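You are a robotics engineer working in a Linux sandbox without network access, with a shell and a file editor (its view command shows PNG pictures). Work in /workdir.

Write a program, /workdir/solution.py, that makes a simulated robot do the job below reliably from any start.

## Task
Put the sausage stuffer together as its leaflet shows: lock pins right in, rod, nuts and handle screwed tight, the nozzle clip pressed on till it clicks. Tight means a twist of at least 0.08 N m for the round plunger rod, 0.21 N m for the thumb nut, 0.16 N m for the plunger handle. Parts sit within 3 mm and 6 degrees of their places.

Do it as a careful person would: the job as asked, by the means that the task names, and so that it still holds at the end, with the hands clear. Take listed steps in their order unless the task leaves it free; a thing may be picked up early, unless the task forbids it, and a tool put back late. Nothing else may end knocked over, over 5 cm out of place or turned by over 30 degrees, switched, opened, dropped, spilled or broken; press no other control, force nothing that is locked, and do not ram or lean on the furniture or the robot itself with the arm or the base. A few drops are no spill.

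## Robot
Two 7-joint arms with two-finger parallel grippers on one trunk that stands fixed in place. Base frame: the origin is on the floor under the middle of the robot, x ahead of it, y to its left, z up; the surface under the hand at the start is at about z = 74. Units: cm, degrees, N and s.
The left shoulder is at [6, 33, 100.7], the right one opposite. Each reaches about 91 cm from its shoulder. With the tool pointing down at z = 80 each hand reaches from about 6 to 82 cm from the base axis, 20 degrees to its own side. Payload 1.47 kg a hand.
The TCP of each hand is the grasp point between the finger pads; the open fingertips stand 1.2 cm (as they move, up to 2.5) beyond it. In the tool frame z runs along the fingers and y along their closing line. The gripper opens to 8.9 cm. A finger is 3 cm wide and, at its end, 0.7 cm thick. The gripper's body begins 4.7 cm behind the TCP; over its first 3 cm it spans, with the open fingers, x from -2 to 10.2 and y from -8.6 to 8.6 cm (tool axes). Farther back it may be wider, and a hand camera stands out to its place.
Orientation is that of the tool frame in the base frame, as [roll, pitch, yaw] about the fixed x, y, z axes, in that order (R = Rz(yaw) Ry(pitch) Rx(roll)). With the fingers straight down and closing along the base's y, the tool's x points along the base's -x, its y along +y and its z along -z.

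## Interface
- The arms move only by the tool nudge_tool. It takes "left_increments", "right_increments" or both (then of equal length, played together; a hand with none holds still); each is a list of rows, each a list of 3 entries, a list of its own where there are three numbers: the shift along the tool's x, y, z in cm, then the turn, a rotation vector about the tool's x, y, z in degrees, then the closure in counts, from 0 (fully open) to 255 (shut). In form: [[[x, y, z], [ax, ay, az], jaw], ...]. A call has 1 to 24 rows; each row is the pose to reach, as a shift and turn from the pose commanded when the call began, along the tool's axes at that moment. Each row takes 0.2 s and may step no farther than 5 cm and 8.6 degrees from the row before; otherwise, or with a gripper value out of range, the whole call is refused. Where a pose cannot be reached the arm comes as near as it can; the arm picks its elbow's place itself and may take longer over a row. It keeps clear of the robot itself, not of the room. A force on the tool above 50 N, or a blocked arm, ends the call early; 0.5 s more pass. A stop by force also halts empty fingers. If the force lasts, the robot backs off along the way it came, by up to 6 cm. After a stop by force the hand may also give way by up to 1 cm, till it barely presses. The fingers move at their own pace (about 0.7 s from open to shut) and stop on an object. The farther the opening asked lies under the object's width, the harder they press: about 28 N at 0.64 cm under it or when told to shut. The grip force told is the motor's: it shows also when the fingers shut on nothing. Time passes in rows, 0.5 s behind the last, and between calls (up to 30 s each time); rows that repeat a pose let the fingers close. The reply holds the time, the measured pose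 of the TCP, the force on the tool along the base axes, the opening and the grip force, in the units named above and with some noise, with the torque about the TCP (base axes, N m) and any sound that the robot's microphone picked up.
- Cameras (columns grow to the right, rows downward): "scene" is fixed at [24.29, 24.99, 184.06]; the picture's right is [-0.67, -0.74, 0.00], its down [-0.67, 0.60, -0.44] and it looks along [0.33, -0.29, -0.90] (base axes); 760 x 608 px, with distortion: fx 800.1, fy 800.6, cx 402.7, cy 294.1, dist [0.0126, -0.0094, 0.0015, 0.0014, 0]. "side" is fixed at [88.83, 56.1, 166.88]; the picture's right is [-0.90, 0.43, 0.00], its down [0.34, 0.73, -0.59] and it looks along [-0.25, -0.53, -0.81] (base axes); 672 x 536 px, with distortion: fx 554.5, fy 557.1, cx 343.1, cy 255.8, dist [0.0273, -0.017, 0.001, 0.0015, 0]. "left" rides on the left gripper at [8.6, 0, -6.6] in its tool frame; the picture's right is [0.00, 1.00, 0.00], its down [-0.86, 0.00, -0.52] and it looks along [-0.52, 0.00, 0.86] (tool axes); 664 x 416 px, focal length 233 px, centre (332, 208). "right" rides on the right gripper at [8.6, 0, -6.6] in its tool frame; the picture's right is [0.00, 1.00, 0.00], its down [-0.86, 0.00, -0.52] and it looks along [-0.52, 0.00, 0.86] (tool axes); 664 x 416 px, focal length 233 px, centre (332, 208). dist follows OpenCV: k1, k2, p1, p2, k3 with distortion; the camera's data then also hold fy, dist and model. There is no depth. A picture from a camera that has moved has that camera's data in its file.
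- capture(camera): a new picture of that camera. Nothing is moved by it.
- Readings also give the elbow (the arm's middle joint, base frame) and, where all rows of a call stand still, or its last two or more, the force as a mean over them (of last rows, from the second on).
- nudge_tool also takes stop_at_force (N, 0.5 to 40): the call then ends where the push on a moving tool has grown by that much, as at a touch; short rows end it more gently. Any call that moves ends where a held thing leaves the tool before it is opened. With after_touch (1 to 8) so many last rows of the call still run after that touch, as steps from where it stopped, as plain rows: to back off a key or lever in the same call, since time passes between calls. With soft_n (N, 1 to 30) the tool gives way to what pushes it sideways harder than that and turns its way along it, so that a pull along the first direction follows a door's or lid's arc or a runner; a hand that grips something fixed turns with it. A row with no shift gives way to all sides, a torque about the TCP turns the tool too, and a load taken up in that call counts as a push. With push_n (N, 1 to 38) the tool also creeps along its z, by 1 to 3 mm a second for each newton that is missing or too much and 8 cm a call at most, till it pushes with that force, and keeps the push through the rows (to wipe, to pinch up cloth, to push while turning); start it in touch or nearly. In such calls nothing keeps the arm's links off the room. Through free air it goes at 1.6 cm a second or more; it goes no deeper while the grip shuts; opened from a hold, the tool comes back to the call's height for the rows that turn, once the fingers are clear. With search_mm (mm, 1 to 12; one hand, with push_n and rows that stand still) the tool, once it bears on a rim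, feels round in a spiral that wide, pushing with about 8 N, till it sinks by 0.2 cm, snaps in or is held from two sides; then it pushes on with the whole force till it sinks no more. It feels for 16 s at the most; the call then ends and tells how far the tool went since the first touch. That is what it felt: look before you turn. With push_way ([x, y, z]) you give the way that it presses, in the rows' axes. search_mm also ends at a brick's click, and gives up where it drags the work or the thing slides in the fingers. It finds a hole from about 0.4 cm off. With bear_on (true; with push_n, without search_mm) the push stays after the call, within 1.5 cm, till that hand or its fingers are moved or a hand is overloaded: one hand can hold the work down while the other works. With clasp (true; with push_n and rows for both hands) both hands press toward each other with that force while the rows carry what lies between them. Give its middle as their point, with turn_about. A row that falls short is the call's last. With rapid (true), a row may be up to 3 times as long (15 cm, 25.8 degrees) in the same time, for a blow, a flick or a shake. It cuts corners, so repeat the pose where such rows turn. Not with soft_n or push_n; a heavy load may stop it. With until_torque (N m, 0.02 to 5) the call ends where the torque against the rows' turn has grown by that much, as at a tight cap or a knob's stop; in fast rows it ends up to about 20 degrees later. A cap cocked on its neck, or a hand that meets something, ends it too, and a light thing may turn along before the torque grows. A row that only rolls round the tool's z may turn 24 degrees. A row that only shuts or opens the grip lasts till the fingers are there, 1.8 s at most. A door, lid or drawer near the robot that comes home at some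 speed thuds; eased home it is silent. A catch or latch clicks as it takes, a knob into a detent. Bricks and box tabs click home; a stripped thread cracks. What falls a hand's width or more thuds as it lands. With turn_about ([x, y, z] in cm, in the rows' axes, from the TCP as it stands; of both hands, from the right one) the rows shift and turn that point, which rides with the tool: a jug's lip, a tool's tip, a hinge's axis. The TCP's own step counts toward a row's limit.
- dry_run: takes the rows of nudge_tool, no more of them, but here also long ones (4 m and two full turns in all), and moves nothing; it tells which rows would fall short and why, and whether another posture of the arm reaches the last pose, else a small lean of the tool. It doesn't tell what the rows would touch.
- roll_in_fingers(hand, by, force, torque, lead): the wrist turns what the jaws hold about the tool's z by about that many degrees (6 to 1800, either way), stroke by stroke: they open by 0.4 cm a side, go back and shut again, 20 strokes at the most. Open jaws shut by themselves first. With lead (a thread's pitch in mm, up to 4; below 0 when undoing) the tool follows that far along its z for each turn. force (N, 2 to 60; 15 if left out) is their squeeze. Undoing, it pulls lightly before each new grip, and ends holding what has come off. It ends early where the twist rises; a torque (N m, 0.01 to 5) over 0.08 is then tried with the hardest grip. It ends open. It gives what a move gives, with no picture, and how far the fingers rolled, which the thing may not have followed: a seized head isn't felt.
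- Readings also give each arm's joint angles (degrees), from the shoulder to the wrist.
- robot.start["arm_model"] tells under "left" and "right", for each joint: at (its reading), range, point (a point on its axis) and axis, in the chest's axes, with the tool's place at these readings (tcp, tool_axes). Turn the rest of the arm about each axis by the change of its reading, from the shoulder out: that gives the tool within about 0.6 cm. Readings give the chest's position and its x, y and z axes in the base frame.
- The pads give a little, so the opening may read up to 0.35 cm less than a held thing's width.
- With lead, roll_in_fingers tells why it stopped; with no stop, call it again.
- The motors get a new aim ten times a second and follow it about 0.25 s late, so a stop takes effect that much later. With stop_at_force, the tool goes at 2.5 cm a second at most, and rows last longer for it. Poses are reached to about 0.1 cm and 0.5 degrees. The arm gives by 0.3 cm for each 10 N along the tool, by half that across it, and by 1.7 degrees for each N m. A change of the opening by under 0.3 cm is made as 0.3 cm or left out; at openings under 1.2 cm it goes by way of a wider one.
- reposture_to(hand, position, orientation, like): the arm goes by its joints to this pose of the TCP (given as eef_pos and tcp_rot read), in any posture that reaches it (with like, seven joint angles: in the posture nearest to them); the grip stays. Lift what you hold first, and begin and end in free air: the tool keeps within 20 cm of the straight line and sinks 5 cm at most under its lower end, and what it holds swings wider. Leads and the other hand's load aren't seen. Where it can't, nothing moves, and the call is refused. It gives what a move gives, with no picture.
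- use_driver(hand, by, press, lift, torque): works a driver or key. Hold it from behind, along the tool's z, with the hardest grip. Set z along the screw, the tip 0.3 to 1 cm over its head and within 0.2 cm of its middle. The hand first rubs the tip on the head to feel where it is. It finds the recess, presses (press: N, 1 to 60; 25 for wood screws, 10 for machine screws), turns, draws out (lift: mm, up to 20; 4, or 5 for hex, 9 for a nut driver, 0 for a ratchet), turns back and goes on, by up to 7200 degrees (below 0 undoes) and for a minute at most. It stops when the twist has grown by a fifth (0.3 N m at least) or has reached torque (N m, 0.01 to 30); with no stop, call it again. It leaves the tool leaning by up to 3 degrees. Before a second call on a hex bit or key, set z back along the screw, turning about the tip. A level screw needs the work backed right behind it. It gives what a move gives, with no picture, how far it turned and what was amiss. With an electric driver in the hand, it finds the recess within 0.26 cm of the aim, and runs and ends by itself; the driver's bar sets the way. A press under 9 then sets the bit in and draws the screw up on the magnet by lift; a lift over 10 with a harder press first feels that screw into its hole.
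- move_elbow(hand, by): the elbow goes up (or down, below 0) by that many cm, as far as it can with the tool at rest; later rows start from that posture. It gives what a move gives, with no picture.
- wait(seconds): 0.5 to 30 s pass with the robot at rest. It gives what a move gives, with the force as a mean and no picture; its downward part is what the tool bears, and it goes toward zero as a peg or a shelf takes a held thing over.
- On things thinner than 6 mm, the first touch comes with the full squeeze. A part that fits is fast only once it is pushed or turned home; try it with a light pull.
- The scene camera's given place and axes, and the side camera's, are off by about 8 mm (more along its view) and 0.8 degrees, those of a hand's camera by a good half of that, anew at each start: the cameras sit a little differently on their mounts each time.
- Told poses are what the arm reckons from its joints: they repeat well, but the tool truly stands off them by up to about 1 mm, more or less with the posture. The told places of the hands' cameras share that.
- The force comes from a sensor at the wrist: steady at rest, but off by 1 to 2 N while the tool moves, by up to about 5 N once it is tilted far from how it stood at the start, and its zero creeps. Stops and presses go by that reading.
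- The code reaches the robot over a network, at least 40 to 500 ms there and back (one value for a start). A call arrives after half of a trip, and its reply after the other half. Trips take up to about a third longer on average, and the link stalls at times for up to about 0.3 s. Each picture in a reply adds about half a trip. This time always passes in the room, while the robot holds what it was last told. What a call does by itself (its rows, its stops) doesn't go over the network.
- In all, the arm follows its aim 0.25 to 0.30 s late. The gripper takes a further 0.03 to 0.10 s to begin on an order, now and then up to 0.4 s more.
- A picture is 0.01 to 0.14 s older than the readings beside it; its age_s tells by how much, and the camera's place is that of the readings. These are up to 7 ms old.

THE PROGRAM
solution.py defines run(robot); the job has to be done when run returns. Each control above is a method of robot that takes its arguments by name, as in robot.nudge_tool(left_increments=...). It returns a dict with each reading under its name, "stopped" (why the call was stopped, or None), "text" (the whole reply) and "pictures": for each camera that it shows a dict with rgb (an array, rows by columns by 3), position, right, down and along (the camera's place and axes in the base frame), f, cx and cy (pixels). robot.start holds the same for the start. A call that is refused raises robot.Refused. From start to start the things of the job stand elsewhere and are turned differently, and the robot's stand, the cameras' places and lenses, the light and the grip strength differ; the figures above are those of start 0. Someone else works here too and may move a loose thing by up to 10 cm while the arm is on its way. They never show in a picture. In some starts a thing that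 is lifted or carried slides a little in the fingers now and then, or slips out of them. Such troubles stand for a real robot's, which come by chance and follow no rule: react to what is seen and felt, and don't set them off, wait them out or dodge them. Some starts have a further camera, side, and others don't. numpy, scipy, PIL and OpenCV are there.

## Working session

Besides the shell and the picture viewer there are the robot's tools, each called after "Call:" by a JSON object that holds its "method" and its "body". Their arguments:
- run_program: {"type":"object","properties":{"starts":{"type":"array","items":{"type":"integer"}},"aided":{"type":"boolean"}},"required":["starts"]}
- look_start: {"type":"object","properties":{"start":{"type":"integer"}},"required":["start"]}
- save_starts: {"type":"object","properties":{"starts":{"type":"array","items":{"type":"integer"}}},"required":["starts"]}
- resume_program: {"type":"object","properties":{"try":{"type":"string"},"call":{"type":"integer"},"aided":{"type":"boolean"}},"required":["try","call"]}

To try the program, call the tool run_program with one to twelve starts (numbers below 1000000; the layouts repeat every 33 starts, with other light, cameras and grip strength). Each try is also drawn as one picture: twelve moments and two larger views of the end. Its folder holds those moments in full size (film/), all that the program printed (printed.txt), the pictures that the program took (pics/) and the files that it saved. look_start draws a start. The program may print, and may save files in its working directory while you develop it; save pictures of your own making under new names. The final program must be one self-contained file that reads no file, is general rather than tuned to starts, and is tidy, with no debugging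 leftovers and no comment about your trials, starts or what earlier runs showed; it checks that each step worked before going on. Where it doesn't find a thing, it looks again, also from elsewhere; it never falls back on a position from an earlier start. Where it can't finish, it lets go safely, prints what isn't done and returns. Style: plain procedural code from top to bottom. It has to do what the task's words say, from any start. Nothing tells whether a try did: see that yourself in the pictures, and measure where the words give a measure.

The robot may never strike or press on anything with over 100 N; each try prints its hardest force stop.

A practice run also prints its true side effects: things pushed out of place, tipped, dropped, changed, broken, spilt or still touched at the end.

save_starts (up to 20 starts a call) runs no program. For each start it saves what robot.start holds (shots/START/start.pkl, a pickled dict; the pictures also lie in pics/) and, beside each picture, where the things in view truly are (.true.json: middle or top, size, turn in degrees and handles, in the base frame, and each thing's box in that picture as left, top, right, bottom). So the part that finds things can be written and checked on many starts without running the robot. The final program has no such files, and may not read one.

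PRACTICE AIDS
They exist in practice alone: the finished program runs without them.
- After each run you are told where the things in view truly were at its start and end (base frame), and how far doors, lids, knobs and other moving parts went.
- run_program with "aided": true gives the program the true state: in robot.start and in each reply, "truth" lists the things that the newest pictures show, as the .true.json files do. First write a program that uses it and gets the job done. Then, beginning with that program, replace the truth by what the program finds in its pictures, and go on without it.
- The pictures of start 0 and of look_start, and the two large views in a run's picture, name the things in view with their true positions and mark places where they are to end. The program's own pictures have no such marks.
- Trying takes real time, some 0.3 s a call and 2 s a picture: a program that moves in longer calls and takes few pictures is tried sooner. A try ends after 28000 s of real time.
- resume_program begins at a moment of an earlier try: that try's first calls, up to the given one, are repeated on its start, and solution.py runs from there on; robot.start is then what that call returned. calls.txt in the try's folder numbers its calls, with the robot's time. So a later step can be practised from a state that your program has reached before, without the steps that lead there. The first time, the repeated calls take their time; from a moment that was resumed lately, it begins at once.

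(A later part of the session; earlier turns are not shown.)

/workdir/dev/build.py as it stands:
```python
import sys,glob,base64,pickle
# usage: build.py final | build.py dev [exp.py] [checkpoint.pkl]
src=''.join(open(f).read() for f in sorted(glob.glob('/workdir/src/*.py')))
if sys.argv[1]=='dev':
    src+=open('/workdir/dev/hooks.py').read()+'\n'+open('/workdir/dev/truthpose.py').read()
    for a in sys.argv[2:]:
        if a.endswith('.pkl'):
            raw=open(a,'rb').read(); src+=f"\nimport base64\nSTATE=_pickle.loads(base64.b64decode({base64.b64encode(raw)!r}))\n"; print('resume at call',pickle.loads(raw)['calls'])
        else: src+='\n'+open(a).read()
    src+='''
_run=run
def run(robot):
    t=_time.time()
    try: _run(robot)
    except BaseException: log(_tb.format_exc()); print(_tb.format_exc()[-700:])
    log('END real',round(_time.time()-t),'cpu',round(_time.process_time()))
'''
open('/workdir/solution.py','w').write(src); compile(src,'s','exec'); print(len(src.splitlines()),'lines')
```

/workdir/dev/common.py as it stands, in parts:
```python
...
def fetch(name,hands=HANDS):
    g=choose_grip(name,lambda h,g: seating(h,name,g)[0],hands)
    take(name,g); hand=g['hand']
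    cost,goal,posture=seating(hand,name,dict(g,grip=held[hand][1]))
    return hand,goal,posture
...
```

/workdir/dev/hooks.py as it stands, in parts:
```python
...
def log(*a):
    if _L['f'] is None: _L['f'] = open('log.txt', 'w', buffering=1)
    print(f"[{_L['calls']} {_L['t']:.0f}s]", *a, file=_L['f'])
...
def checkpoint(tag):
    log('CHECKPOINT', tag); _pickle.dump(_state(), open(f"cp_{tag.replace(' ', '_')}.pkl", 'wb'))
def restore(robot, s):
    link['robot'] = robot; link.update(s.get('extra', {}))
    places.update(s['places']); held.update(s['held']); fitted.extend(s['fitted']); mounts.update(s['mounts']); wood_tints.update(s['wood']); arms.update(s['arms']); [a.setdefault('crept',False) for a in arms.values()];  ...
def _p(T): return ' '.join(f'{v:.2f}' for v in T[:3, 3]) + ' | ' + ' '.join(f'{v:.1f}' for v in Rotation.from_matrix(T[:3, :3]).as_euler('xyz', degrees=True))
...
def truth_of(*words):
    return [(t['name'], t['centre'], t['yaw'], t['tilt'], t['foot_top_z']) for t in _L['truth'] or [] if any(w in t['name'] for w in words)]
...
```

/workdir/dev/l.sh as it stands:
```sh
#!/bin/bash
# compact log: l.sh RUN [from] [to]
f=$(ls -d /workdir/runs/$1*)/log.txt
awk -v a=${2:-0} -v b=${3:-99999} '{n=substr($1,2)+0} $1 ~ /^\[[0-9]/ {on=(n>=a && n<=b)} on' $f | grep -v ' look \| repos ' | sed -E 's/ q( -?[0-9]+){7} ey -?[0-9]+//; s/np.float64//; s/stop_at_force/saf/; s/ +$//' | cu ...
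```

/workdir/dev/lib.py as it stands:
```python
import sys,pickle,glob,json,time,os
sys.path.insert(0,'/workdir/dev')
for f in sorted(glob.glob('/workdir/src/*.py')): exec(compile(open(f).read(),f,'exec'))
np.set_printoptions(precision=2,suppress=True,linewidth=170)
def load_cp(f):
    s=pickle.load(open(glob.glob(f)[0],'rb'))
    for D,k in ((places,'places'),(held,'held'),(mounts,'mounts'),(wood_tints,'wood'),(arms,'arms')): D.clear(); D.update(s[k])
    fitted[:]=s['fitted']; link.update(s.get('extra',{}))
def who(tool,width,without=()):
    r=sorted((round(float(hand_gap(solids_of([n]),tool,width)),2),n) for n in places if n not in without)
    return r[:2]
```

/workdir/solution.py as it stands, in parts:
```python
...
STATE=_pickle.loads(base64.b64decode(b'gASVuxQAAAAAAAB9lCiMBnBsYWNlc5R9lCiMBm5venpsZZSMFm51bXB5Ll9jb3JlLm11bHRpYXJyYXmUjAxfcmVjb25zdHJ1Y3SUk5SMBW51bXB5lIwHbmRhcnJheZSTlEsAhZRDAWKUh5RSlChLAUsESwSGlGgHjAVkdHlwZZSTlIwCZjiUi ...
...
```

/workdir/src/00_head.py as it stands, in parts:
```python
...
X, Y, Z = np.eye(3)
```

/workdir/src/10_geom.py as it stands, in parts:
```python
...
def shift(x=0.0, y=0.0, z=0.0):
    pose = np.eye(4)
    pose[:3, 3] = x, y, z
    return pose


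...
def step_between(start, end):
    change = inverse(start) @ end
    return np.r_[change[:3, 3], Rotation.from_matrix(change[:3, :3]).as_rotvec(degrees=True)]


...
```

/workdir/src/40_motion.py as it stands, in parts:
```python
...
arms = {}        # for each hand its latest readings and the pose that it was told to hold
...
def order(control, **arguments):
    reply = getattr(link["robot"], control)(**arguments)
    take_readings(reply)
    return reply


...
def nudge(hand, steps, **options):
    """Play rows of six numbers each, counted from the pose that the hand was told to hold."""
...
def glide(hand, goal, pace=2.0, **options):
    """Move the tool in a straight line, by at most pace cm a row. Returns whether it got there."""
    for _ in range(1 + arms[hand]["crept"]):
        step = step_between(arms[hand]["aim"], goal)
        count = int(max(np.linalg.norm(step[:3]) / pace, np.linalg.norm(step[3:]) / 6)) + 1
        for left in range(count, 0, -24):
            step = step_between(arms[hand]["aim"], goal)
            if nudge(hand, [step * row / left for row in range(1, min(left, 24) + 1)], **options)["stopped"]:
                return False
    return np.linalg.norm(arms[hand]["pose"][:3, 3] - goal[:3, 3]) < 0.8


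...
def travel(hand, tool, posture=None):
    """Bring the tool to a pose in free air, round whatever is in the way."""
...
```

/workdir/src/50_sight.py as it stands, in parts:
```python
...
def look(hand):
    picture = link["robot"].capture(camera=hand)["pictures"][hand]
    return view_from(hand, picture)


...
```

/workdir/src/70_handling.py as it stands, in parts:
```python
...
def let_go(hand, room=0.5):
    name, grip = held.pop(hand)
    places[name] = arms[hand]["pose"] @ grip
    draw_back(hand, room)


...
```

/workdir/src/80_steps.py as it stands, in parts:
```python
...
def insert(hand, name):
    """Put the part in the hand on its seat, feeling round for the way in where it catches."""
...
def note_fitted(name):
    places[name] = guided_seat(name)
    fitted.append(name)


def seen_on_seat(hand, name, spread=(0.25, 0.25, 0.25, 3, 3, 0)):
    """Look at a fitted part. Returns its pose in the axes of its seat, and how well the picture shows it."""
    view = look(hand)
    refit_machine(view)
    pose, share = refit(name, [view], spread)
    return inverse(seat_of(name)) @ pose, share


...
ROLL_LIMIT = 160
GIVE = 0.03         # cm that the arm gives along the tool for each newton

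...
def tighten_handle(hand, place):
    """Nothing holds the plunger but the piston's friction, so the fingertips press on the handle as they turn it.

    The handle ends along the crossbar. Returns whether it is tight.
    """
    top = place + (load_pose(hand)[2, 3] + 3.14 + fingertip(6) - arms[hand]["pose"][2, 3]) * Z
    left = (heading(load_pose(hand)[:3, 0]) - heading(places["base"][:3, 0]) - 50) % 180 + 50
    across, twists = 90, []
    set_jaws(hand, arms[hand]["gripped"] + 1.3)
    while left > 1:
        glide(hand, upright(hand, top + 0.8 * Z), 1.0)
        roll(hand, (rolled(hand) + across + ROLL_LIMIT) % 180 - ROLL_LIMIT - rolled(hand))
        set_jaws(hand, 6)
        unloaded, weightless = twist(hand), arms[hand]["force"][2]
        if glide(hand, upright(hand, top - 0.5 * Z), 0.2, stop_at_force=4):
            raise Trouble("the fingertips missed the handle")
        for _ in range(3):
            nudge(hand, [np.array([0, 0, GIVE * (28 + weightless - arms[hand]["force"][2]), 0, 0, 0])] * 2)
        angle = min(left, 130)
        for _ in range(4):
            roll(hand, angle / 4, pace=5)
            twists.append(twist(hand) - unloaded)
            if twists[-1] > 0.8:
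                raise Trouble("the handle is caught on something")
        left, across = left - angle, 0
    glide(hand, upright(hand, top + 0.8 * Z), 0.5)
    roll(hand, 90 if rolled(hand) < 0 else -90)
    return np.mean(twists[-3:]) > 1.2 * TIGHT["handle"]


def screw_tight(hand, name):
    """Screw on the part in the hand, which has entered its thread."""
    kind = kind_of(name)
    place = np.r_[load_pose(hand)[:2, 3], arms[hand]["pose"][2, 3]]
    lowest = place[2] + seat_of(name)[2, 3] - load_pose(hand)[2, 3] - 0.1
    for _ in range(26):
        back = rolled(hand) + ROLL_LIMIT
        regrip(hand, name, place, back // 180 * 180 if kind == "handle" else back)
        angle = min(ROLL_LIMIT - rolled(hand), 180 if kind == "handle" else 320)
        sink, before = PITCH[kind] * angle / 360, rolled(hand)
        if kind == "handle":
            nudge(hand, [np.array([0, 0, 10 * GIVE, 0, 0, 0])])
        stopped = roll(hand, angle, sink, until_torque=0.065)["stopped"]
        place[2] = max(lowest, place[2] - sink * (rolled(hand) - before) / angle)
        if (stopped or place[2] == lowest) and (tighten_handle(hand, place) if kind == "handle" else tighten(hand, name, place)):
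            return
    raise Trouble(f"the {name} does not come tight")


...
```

```bash
cd /workdir; W=200 dev/l.sh 029 | grep -v 'nudge.*r j[0-9]* *[0-9]' | grep -v "saf': 8";  W=150 dev/l.sh 029 | tail -32 | grep nudge
```

```text
[392 596s] held handle change 0.10 0.02 -0.01 0.08 -0.75 -0.04 share 0.51
[392 596s] machine moved 0.04 -0.16 0.08 0.00 0.00 0.04 share 0.72
[392 596s] top rod 60.61 -1.11 off seat 0.05 -0.07 share 0.71
[394 599s] held handle change -0.00 -0.00 -0.00 -0.04 -0.05 0.09 share 0.50
[395 600s] lined up handle err -0.04 0.01 2.03 0.17 -0.06 -0.35 [('plunger handle', [60.5, -0.9, 99.9], -90.0, 1, [98.2, 101.5])]
[396 603s] inserted handle 0.01 0.06 0.48 0.07 -0.16 -0.35
[396 603s] CHECKPOINT handle_in
[402 610s]     ([60.5, -0.8, 91.2], -151.0, 0, [84.8, 97.5]) ([60.5, -0.8, 98.3], -90.0, 0, [96.7, 99.9]) rel 61.0
[410 620s]     ([60.6, -1.0, 91.2], -159.0, 0, [84.8, 97.5]) ([60.6, -1.0, 98.3], 90.0, 0, [96.7, 99.9]) rel 249.0
[418 631s]     ([60.5, -0.9, 91.2], -163.0, 0, [84.8, 97.5]) ([60.5, -0.9, 98.2], -89.0, 0, [96.6, 99.8]) rel 74.0
[426 641s]     ([60.6, -1.0, 91.2], -170.0, 0, [84.8, 97.5]) ([60.6, -1.0, 98.2], 90.0, 0, [96.6, 99.8]) rel 260.0
[434 651s]     ([60.6, -1.0, 91.2], -172.0, 0, [84.8, 97.5]) ([60.6, -1.0, 98.1], -89.0, 0, [96.5, 99.7]) rel 83.0
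[442 662s]     ([60.5, -0.9, 91.2], -173.0, 0, [84.8, 97.5]) ([60.5, -0.9, 98.1], 91.0, 0, [96.5, 99.7]) rel 264.0
[450 672s]     ([60.6, -1.0, 91.2], -177.0, 0, [84.8, 97.5]) ([60.5, -1.0, 98.0], -90.0, 0, [96.4, 99.7]) rel 87.0
[458 683s]     ([60.5, -0.8, 91.2], 179.0, 0, [84.8, 97.5]) ([60.5, -0.8, 98.0], 91.0, 0, [96.4, 99.6]) rel 272.0
[466 693s]     ([60.6, -1.0, 91.2], 172.0, 0, [84.8, 97.5]) ([60.6, -1.0, 98.0], -89.0, 0, [96.3, 99.6]) rel 99.0
[474 704s]     ([60.6, -0.8, 91.2], 8.0, 0, [84.8, 97.5]) ([60.6, -0.8, 97.9], 90.0, 0, [96.3, 99.5]) rel 82.0
[502 745s]     ([60.8, -1.0, 91.2], 29.0, 0, [84.8, 97.5]) ([60.8, -1.0, 97.9], 91.0, 0, [96.3, 99.5]) rel 62.0
[505 748s] machine moved 0.30 0.28 -0.01 -0.00 0.00 0.33 share 0.70
[505 748s] refit handle 60.90 -0.70 96.39 | -0.6 -0.3 0.6 moved 0.06 0.01 0.16 share 0.76
[505 748s] (array([[ 1.  , -0.  , -0.  ,  0.1 ],
       [ 0.  ,  1.  ,  0.  , -0.06],
       [-0.  ,  0.  ,  1.  ,  0.16],
       [ 0.  ,  0.  ,  0.  ,  1.  ]]), (0.7550111072035464)) [('white piston', [60.8, -1.0, 83.7], 118.0, 0, [81.4, 86.0]), ('round plunger rod', [60.8, -1.0, 91.2], 29.0, 0, [84.8, 97.5]), ('plunger 
[505 748s] CHECKPOINT handle_done
[505 748s] END real 352 cpu 2
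[481 717s] nudge r 7r j83 {'saf': 4} 60.55 -0.99 101.64 | 179.9 -0.1 -179.3 F -0.2 0.0 1.0 T -0.02 -0.02 0.00 w 6.01 1.1  STOP row 7 (right hand): for
[482 719s] nudge r 2r j83  60.58 -0.96 101.57 | 179.8 0.4 -179.5 F -1.7 -1.5 11.2 T -0.16 0.11 0.05 w 6.11 3.7
[483 720s] nudge r 2r j83  60.59 -1.05 101.65 | -179.9 0.6 -179.6 F -0.7 -2.2 17.2 T -0.23 0.24 0.03 w 5.8 5.2
[484 721s] nudge r 2r j83  60.61 -1.03 101.64 | -179.8 0.7 -179.6 F -1.5 -2.7 20.3 T -0.30 0.28 0.03 w 5.84 6.1
[485 723s] nudge r 7r j83  60.58 -0.83 101.62 | 179.5 0.2 148.8 F -2.6 -1.9 20.4 T -0.13 0.20 0.23 w 5.84 6.9
[486 725s] nudge r 7r j83  60.56 -0.80 101.61 | 179.1 -0.1 116.3 F -2.9 -2.0 20.6 T -0.15 0.18 0.34 w 5.84 6.4
[487 727s] nudge r 7r j83  60.62 -0.75 101.61 | 179.3 -0.5 83.7 F -1.2 0.4 19.1 T -0.20 0.07 0.25 w 5.8 5.6
[488 729s] nudge r 7r j83  60.73 -0.88 101.63 | 179.5 -0.6 51.1 F 0.4 -0.1 18.9 T -0.17 0.08 0.21 w 5.8 5.0
[489 730s] nudge r 3r j83  60.60 -0.89 102.24 | 179.6 0.0 50.7 F 0.2 -0.2 0.2 T 0.04 0.02 0.01 w 6.01 0.1  STOP row 3 (right hand): the held thing lef
[490 731s] nudge r 1r j83  60.60 -0.90 102.22 | 179.6 0.0 50.7 F 0.0 -0.2 0.2 T 0.04 0.00 0.00 w 6.01 0.0
[491 732s] nudge r 1r j83  60.59 -0.90 102.23 | 179.6 0.0 50.7 F 0.0 -0.2 0.2 T 0.04 0.00 0.01 w 6.01 0.0
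[492 734s] nudge r 7r j83 {'saf': 4} 60.58 -0.95 101.65 | 179.9 0.0 50.7 F 0.0 -0.1 0.5 T 0.03 0.01 0.00 w 6.01 0.2  STOP row 7 (right hand): force as
[493 735s] nudge r 2r j83  60.57 -0.92 101.62 | 179.8 -0.4 50.7 F -1.7 -1.1 10.0 T -0.06 0.13 0.01 w 6.09 2.4
[494 736s] nudge r 2r j83  60.53 -0.80 101.64 | -179.8 -0.3 50.9 F -3.7 -0.9 17.1 T -0.05 0.32 -0.01 w 5.75 3.9
[495 737s] nudge r 2r j83  60.53 -0.79 101.62 | -179.8 -0.5 50.9 F -4.8 -1.6 21.0 T -0.04 0.42 -0.03 w 5.84 5.7
[496 738s] nudge r 3r j83  60.50 -0.64 101.65 | -179.6 -1.1 39.0 F -2.5 0.1 20.9 T 0.07 0.33 0.26 w 5.84 6.2
[497 740s] nudge r 3r j83  60.58 -0.65 101.64 | -179.5 -0.9 26.2 F -0.2 1.1 20.2 T 0.05 0.20 0.27 w 5.84 6.7
[498 741s] nudge r 3r j83  60.64 -0.71 101.63 | -179.5 -0.7 13.6 F -0.7 0.1 20.8 T -0.03 0.22 0.26 w 5.84 7.0
[499 742s] nudge r 3r j83  60.65 -0.72 101.63 | -179.4 -0.7 0.9 F -0.1 0.5 20.2 T 0.08 0.14 0.29 w 5.84 6.2
[500 744s] nudge r 5r j83  60.51 -0.93 102.24 | 180.0 0.0 0.3 F 0.1 0.2 0.1 T -0.02 0.01 0.00 w 6.05 0.1  STOP row 5 (right hand): the held thing left
[501 745s] nudge r 4r j83  60.54 -0.95 102.24 | 179.8 -0.1 90.3 F -0.1 0.1 -0.1 T 0.01 -0.03 0.00 w 6.05 0.0
[503 746s] nudge r 1r j47  60.52 -0.93 102.20 | 179.9 0.0 90.3 F -0.1 0.0 0.0 T 0.01 -0.03 0.00 w 7.25 0.1
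[504 748s] nudge r 7r j47  60.46 -0.96 107.28 | 179.8 -0.1 90.3 F -0.1 -0.1 0.1 T 0.02 -0.02 0.00 w 7.25 0.0
```

```bash
cd /workdir; python3 - <<'E'
p='/workdir/src/40_motion.py'; s=open(p).read()
a=s.index('    for _ in range(1 + arms[hand]["crept"]):'); b=s.index('    return np.linalg.norm(arms[hand]["pose"][:3, 3] - goal[:3, 3]) < 0.8')
s=s[:a]+'''    for _ in range(12):
        step, crept = step_between(arms[hand]["aim"], goal), arms[hand]["crept"]
        count = int(max(np.linalg.norm(step[:3]) / pace, np.linalg.norm(step[3:]) / 6)) + 1
        stopped = nudge(hand, [step * row / count for row in range(1, min(count, 24) + 1)], **options)["stopped"]
        if stopped and "left the tool" not in stopped:
            return False
        if count <= 24 and not stopped and not crept:
            break
'''+s[b:]
open(p,'w').write(s)
p='/workdir/src/80_steps.py'; s=open(p).read()
s=s.replace('GIVE = 0.03 ','GIVE = 0.05 ').replace('(28 + weightless','(25 + weightless').replace('10 * GIVE','8 * GIVE')
open(p,'w').write(s)
E
cat > dev/exp2.py <<'E'
def run(robot):
    restore(robot,STATE)
    name='nozzle'; hand,_,_=fetch(name); checkpoint('nozzle_held')
    insert(hand,name); look(hand); log(truth_of('nozzle','base')); checkpoint('nozzle_in')
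    let_go(hand); note_fitted(name); p,s=seen_on_seat(hand,name,(0.2,0.2,0.2,0,2,2)); log(_p(p),s,truth_of('white nozzle')); checkpoint('nozzle_done')
    name='clip'; hand,_,_=fetch(name); checkpoint('clip_held')
    insert(hand,name); look(hand); log(truth_of('clip')); checkpoint('clip_in')
    for k in range(8):
        nudge(hand,[np.r_[-0.15*Z@arms[hand]['aim'][:3,:3],0,0,0]]*2); look(hand); log(truth_of('clip'))
        if np.linalg.norm(arms[hand]['force'])>20: break
E
python3 dev/build.py dev dev/common.py dev/exp2.py runs/029_start8/cp_handle_done.pkl
```

```text
resume at call 505
1727 lines
```

Call:
{"method": "resume_program", "body": {"try": "029_start8", "call": 505, "aided": true}}

```text
start 8: the program ran to its end; ended at 798 s after 21 calls; force stops 0; side effects: stuffer handle is still touched; stuffer nozzle is still touched; picture: runs/030_start8/film.png
truly, at the start (base frame, cm): stuffer base middle [64.7, -1.8, 77.7], turned -88.0 degrees; yellow gasket middle [46.8, -21.9, 75.5], turned -89.0 degrees; white piston middle [77.7, -36.5, 76.3], turned 137.0 degrees; blue seal middle [47.0, -33.4, 75.6], turned -89.0 degrees; steel barrel middle [72.5, -21.4, 79.0], turned -95.0 degrees; square post middle [73.2, 25.0, 84.3], turned -92.0 degrees; lock pin middle [51.5, 10.1, 74.8], turned -97.0 degrees; square post middle [72.9, 15.0, 84.3], turned -92.0 degrees; lock pin middle [50.0, 2.2, 74.8], turned -73.0 degrees; red crossbar middle [62.6, -26.7, 74.7], turned -93.0 degrees; white nozzle middle [54.0, 35.0, 76.8], turned -125.0 degrees; thumb nut middle [45.6, -4.8, 74.9], turned 36.0 degrees; thumb nut middle [49.8, -12.8, 74.9], turned -94.0 degrees; round plunger rod middle [73.0, 20.0, 81.1], turned -92.0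 degrees; plunger handle middle [64.7, 18.5, 75.1], turned -76.0 degrees; nozzle clip middle [40.8, 20.2, 74.7], turned -23.0 degrees
truly, at the end (base frame, cm): stuffer base middle [60.7, -0.9, 77.7], turned -89.0 degrees; yellow gasket middle [60.7, -0.9, 80.3], turned -166.0 degrees; white piston middle [60.7, -1.0, 83.9], turned 136.0 degrees; blue seal middle [60.8, -0.9, 83.0], turned -8.0 degrees; steel barrel middle [60.8, -0.9, 85.6], turned -79.0 degrees; square post middle [60.7, 7.3, 85.1], turned -89.0 degrees; lock pin middle [59.8, 7.3, 77.6], turned -91.0 degrees; square post middle [60.9, -9.1, 85.1], turned -89.0 degrees; lock pin middle [60.0, -9.1, 77.6], turned -87.0 degrees; red crossbar middle [60.8, -1.0, 92.7], turned 90.0 degrees; white nozzle middle [51.9, -0.8, 80.8], turned -89.0 degrees; thumb nut middle [45.6, -4.8, 74.9], turned 36.0 degrees; thumb nut middle [49.8, -12.8, 74.9], turned -94.0 degrees; round plunger rod middle [60.9, -1.1, 91.4], turned 108.0 degrees; plunger handle middle [61.0, -1.2, 98.1], turned 169.0 degrees; ring rest middle [46.9, -27.4, 74.6], turned -89.0 degrees
Traceback (most recent call last):
  File "solution.py", line 1725, in run
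    try: _run(robot)
         ~~~~^^^^^^^
  File "solution.py", line 1711, in run
    insert(hand,name); look(hand); log(truth_of('nozzle','base')); checkpoint('nozzle_in')
    ~~~~~~^^^^^^^^^^^
  File "solution.py", line 1613, in insert
    _insert(hand, name); log('inserted', name, _v(step_between(_L['goal'], load_pose(hand))))
    ~~~~~~~^^^^^^^^^^^^
  File "solution.py", line 1374, in insert
    raise Trouble(f"the {name} did not go in")
<run_path>.Trouble: the nozzle did not go in
```

```bash
cd /workdir; W=240 dev/l.sh 030 | grep -v 'nudge.*r j[0-9]* *[0-9]' ;  W=250 dev/l.sh 030 | tail -22 | grep nudge
```

```text
[505 0s] grip nozzle ('left', '54.16 34.88 78.70 | 180.0 15.0 145.0', (1.68)) cpu 0.2
[509 755s] refit nozzle 57.76 32.34 76.79 | 0.0 0.0 -35.4 moved 0.00 0.01 -0.01 share 0.88
[514 760s] held nozzle change -0.03 0.01 0.05 -0.01 0.09 -0.04 share 0.89
[514 760s] CHECKPOINT nozzle_held
[518 770s] held nozzle change 0.34 -0.02 -0.16 0.00 -9.45 -0.41 share 0.44
[518 770s] machine moved -0.26 -0.08 -0.07 0.00 -0.00 -0.56 share 0.76
[520 772s] held nozzle change 0.20 0.00 -0.01 -0.00 -2.69 -0.22 share 0.49
[520 772s] machine moved -0.02 0.01 -0.00 0.00 -0.00 -0.39 share 0.75
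[521 773s] lined up nozzle err 0.05 0.02 4.61 0.16 0.19 0.32 [('white nozzle', [51.4, -0.9, 81.3], -90.0, 105, [78.3, 84.3]), ('nozzle clip', [40.8, 20.2, 74.7], -23.0, 90, [74.0, 75.4])]
[526 798s] Traceback (most recent call last):
  File "solution.py", line 1725, in run
    try: _run(robot)
         ~~~~^^^^^^^
  File "solution.py", line 1711, in run
    insert(hand,name); look(hand); log(truth_of('nozzle','base')); checkpoint('nozzle_in')
    ~~~~~~^^^^^^^^^^^
  File "solution.py", line 1613, in insert
    _insert(hand, name); log('inserted', name, _v(step_between(_L['goal'], load_pose(hand))))
    ~~~~~~~^^^^^^^^^^^^
  File "solution.py", line 1374, in insert
    raise Trouble(f"the {name} did not go in")
<run_path>.Trouble: the nozzle did not go in

[526 798s] END real 83 cpu 3
[521 773s] nudge l 1r j255  52.12 -0.75 84.23 | -179.7 3.1 179.2 F -2.7 0.8 3.2 T 0.02 -0.05 0.03 w 2.12 28.2
[522 774s] nudge l 24r j255 {'saf': 4} 52.05 -0.73 84.00 | -179.7 2.8 179.1 F -2.7 0.6 0.7 T -0.02 0.08 0.00 w 2.12 28.4  STOP row 4 (left hand): force as was asked; the commanded pose now lies on the row's line, as far along as the tool ["stopped in
[523 779s] nudge l 2r j255 {'push_n': 8, 'search_mm': 3, 'push_way': [0.04283355727515894, -0.004421236152922039, 0.9999876510566409]} 51.72 -0.70 82.17 | -179.3 7.7 179.2 F -0.5 0.2 1.4 T -0.03 -0.01 -0.01 w 2.12 28.0  STOP row 2 (left hand): it san
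[524 796s] nudge l 2r j255 {'push_n': 8, 'search_mm': 5, 'push_way': [0.12810644537048257, 0.0024601024524423185, 0.9926793287734992]} 50.88 0.45 81.63 | -178.6 8.6 -177.0 F 2.5 -0.9 4.8 T -0.10 -0.07 0.01 w 2.08 27.6   ['the left tool went since the
[525 797s] nudge l 5r j255  51.81 -0.61 84.38 | -179.8 2.8 178.8 F -0.9 0.9 -2.4 T -0.07 0.14 0.01 w 2.08 28.0
[526 798s] nudge l 1r j255  51.85 -0.74 84.62 | -179.7 2.4 178.7 F -3.1 0.7 -4.9 T 0.01 0.38 0.02 w 2.08 27.8
```

```bash
cd /workdir; W=200 dev/l.sh 030 510 521 | grep -v machine; grep repos runs/030*/log.txt | cut -c1-200; python3 dev/v.py 030 "514 518 520" 3 560 "nozzle"
```

```text
[510 756s] nudge l 1r j147  53.37 35.48 82.63 | -179.9 15.0 144.7 F 0.1 0.4 0.1 T -0.03 0.01 -0.02 w 3.8 0.0
[511 758s] nudge l 8r j147 {'saf': 8} 54.20 34.88 78.77 | -179.9 15.0 144.6 F 0.2 0.2 0.2 T -0.01 0.03 -0.01 w 3.8 0.1
[512 759s] nudge l 1r j255  54.18 34.89 78.76 | -179.9 15.0 144.7 F 0.0 0.4 0.2 T -0.04 0.01 -0.01 w 2.12 28.0
[513 760s] nudge l 3r j255  54.17 34.86 80.75 | -179.9 15.0 144.6 F -0.1 0.4 -0.4 T -0.04 -0.03 -0.02 w 2.12 28.2
[514 760s] held nozzle change -0.03 0.01 0.05 -0.01 0.09 -0.04 share 0.89
[514 760s] CHECKPOINT nozzle_held
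[518 770s] held nozzle change 0.34 -0.02 -0.16 0.00 -9.45 -0.41 share 0.44
[519 772s] nudge l 2r j255 {'saf': 5} 51.83 -0.83 84.09 | -179.4 6.3 179.5 F -1.2 0.0 0.5 T 0.01 -0.16 -0.02 w 2.12 27.7
[520 772s] held nozzle change 0.20 0.00 -0.01 -0.00 -2.69 -0.22 share 0.49
[521 773s] nudge l 1r j255  52.12 -0.75 84.23 | -179.7 3.1 179.2 F -2.7 0.8 3.2 T 0.02 -0.05 0.03 w 2.12 28.2
[521 773s] lined up nozzle err 0.05 0.02 4.61 0.16 0.19 0.32 [('white nozzle', [51.4, -0.9, 81.3], -90.0, 105, [78.3, 84.3]), ('nozzle clip', [40.8, 20.2, 74.7], -23.0, 90, [74.0, 75.4])]
[506 751s] repos r   33.98 -31.40 104.04 | -179.9 0.1 0.1 F 0.0 0.0 0.3 T 0.01 -0.01 0.00 w 7.25 0.0 q 0 -40 2 139 2 81 2 ey -33 dq 1  
[508 755s] repos l   53.10 35.63 83.55 | -179.9 15.0 145.3 F 0.1 0.4 0.1 T -0.03 0.01 -0.02 w 3.8 0.1 q -10 6 4 137 21 27 122 ey 34 dq 1  
[515 763s] repos l   54.23 34.97 92.81 | -179.8 15.0 144.6 F 0.4 0.4 -0.2 T -0.04 0.04 -0.02 w 2.12 27.8 q -23 -2 17 130 16 42 128 ey 33 dq 6  
[516 769s] repos l   51.36 -0.86 96.89 | -179.5 15.1 -179.5 F -0.7 0.2 -0.2 T 0.01 -0.01 0.00 w 2.12 27.9 q 20 11 22 108 -17 51 -130 ey 28 dq 4  
[517 770s] repos l   51.38 -0.80 84.96 | -179.4 15.5 -179.5 F -0.1 0.0 -0.4 T 0.02 -0.01 0.00 w 2.12 27.9 q 25 20 15 116 -26 34 -122 ey 26 dq 1  
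```

View /workdir/tmp/a.png

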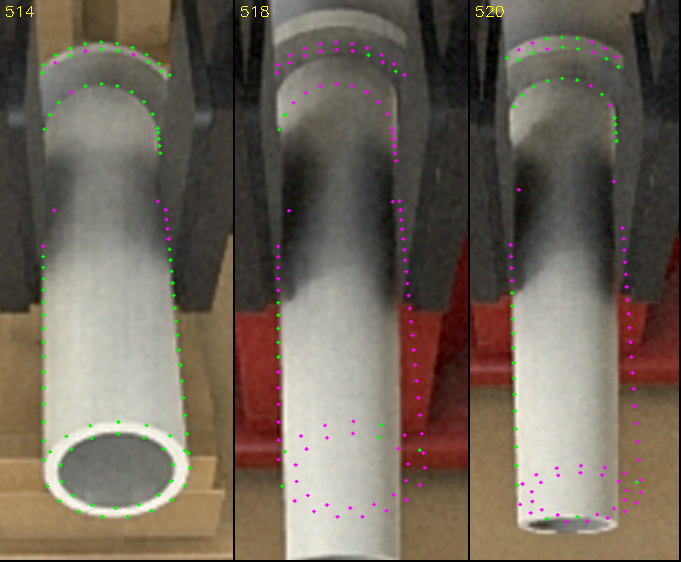

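```bash
cd /workdir; cat > dev/exp2.py <<'E'
def run(robot):
    restore(robot,STATE); hand='left'
    for k in range(3):
        order('wait',seconds=2); look(hand); log(truth_of('white nozzle'))
    for k in range(4):
        glide(hand,shift(z=3)@arms[hand]['aim'],1.0); look(hand); log(truth_of('white nozzle'))
    for k in range(4):
        glide(hand,shift(-2,-6,0)@arms[hand]['aim'],2.0); look(hand); log(truth_of('white nozzle'))
    travel(hand,shift(0,15,-5)@arms[hand]['aim']); look(hand); log(truth_of('white nozzle'))
E
python3 dev/build.py dev dev/common.py dev/exp2.py runs/030_start8/cp_nozzle_held.pkl
```

```text
resume at call 514
1726 lines
```

Call:
{"method": "resume_program", "body": {"try": "030_start8", "call": 514, "aided": true}}

```text
start 8: the program ran to its end; ended at 782 s after 24 calls; force stops 0; side effects: stuffer nozzle is still touched; picture: runs/031_start8/film.png
truly, at the start (base frame, cm): stuffer base middle [64.7, -1.8, 77.7], turned -88.0 degrees; yellow gasket middle [46.8, -21.9, 75.5], turned -89.0 degrees; white piston middle [77.7, -36.5, 76.3], turned 137.0 degrees; blue seal middle [47.0, -33.4, 75.6], turned -89.0 degrees; steel barrel middle [72.5, -21.4, 79.0], turned -95.0 degrees; square post middle [73.2, 25.0, 84.3], turned -92.0 degrees; lock pin middle [51.5, 10.1, 74.8], turned -97.0 degrees; square post middle [72.9, 15.0, 84.3], turned -92.0 degrees; lock pin middle [50.0, 2.2, 74.8], turned -73.0 degrees; red crossbar middle [62.6, -26.7, 74.7], turned -93.0 degrees; white nozzle middle [54.0, 35.0, 76.8], turned -125.0 degrees; thumb nut middle [45.6, -4.8, 74.9], turned 36.0 degrees; thumb nut middle [49.8, -12.8, 74.9], turned -94.0 degrees; round plunger rod middle [73.0, 20.0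, 81.1], turned -92.0 degrees; plunger handle middle [64.7, 18.5, 75.1], turned -76.0 degrees; nozzle clip middle [40.8, 20.2, 74.7], turned -23.0 degrees
truly, at the end (base frame, cm): stuffer base middle [60.7, -0.9, 77.7], turned -89.0 degrees; yellow gasket middle [60.7, -0.9, 80.3], turned -167.0 degrees; white piston middle [60.8, -1.0, 83.7], turned 118.0 degrees; blue seal middle [60.8, -1.0, 82.8], turned -24.0 degrees; steel barrel middle [60.8, -0.9, 85.6], turned -79.0 degrees; square post middle [60.7, 7.3, 85.1], turned -89.0 degrees; lock pin middle [59.8, 7.3, 77.6], turned -92.0 degrees; square post middle [60.8, -9.1, 85.1], turned -89.0 degrees; lock pin middle [60.0, -9.0, 77.6], turned -87.0 degrees; red crossbar middle [60.7, -0.9, 92.7], turned 91.0 degrees; white nozzle middle [46.1, 26.0, 85.8], turned -125.0 degrees; thumb nut middle [45.6, -4.8, 74.9], turned 36.0 degrees; thumb nut middle [49.8, -12.8, 74.9], turned -94.0 degrees; round plunger rod middle [60.8, -1.0, 91.2], turned 29.0 degrees; plunger handle middle [60.8, -1.0, 97.9], turned 91.0 degrees; nozzle clip middle [40.8, 20.2, 74.7], turned -23.0 degrees
```

```bash
cd /workdir; W=140 dev/l.sh 031
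```

```text
[515 763s] wait l  {'seconds': 2} 54.21 34.91 80.74 | -179.9 15.0 144.7 F -0.1 0.4 -0.2 T -0.03 -0.02 -0.02 w 2.12 27.8
[516 763s] [('white nozzle', [54.1, 35.1, 78.8], -125.0, 90, [76.9, 80.7])]
[517 766s] wait l  {'seconds': 2} 54.21 34.91 80.74 | -179.9 15.0 144.7 F -0.1 0.3 -0.2 T -0.03 -0.02 -0.01 w 2.12 27.8
[518 766s] [('white nozzle', [54.1, 35.1, 78.8], -125.0, 90, [76.9, 80.7])]
[519 769s] wait l  {'seconds': 2} 54.21 34.91 80.74 | -179.9 15.0 144.7 F -0.1 0.3 -0.2 T -0.03 -0.02 -0.01 w 2.12 27.5
[520 769s] [('white nozzle', [54.1, 35.1, 78.8], -125.0, 90, [76.9, 80.7])]
[521 770s] nudge l 3r j255  54.14 34.85 83.74 | -179.9 15.0 144.6 F -0.2 0.2 0.0 T -0.01 -0.03 -0.01 w 2.12 28.4
[522 770s] [('white nozzle', [54.0, 35.0, 81.8], -125.0, 90, [79.9, 83.7])]
[523 771s] nudge l 3r j255  54.19 34.89 86.74 | -179.9 15.0 144.7 F 0.0 0.2 -0.4 T -0.03 -0.01 -0.01 w 2.12 27.9
[524 771s] [('white nozzle', [54.1, 35.0, 84.8], -125.0, 90, [82.9, 86.7])]
[525 773s] nudge l 3r j255  54.15 34.87 89.75 | -179.9 15.0 144.7 F 0.1 0.3 -0.3 T -0.03 0.00 -0.01 w 2.12 28.0
[526 773s] [('white nozzle', [54.0, 35.0, 87.8], -125.0, 90, [85.9, 89.8])]
[527 774s] nudge l 3r j255  54.15 34.90 92.74 | -179.9 15.0 144.7 F 0.0 0.4 -0.2 T -0.05 0.00 -0.02 w 2.12 28.2
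[528 774s] [('white nozzle', [54.0, 35.0, 90.8], -125.0, 90, [88.9, 92.8])]
[529 776s] nudge l 4r j255  52.17 28.86 92.74 | 180.0 15.0 144.6 F 0.0 0.2 0.0 T -0.02 0.01 -0.01 w 2.12 27.9
[530 776s] [('white nozzle', [52.0, 29.0, 90.8], -125.0, 90, [88.9, 92.7])]
[531 777s] nudge l 4r j255  50.15 22.86 92.70 | -180.0 15.0 144.7 F 0.0 0.5 0.0 T -0.06 0.01 -0.02 w 2.12 28.3
[532 777s] [('white nozzle', [50.0, 23.0, 90.8], -125.0, 90, [88.9, 92.7])]
[533 779s] nudge l 4r j255  48.19 16.84 92.73 | -180.0 15.0 144.7 F 0.2 0.5 -0.3 T -0.07 0.02 -0.03 w 2.12 28.1
[534 779s] [('white nozzle', [48.0, 17.0, 90.8], -125.0, 90, [88.9, 92.7])]
[535 780s] nudge l 4r j255  46.18 10.81 92.70 | -180.0 15.0 144.7 F -0.2 0.7 0.1 T -0.09 -0.01 -0.03 w 2.12 27.9
[536 780s] [('white nozzle', [46.0, 10.9, 90.8], -125.0, 90, [88.8, 92.7])]
[538 782s] [('white nozzle', [46.1, 26.1, 85.8], -125.0, 90, [83.8, 87.7])]
[538 782s] END real 58 cpu 1
```

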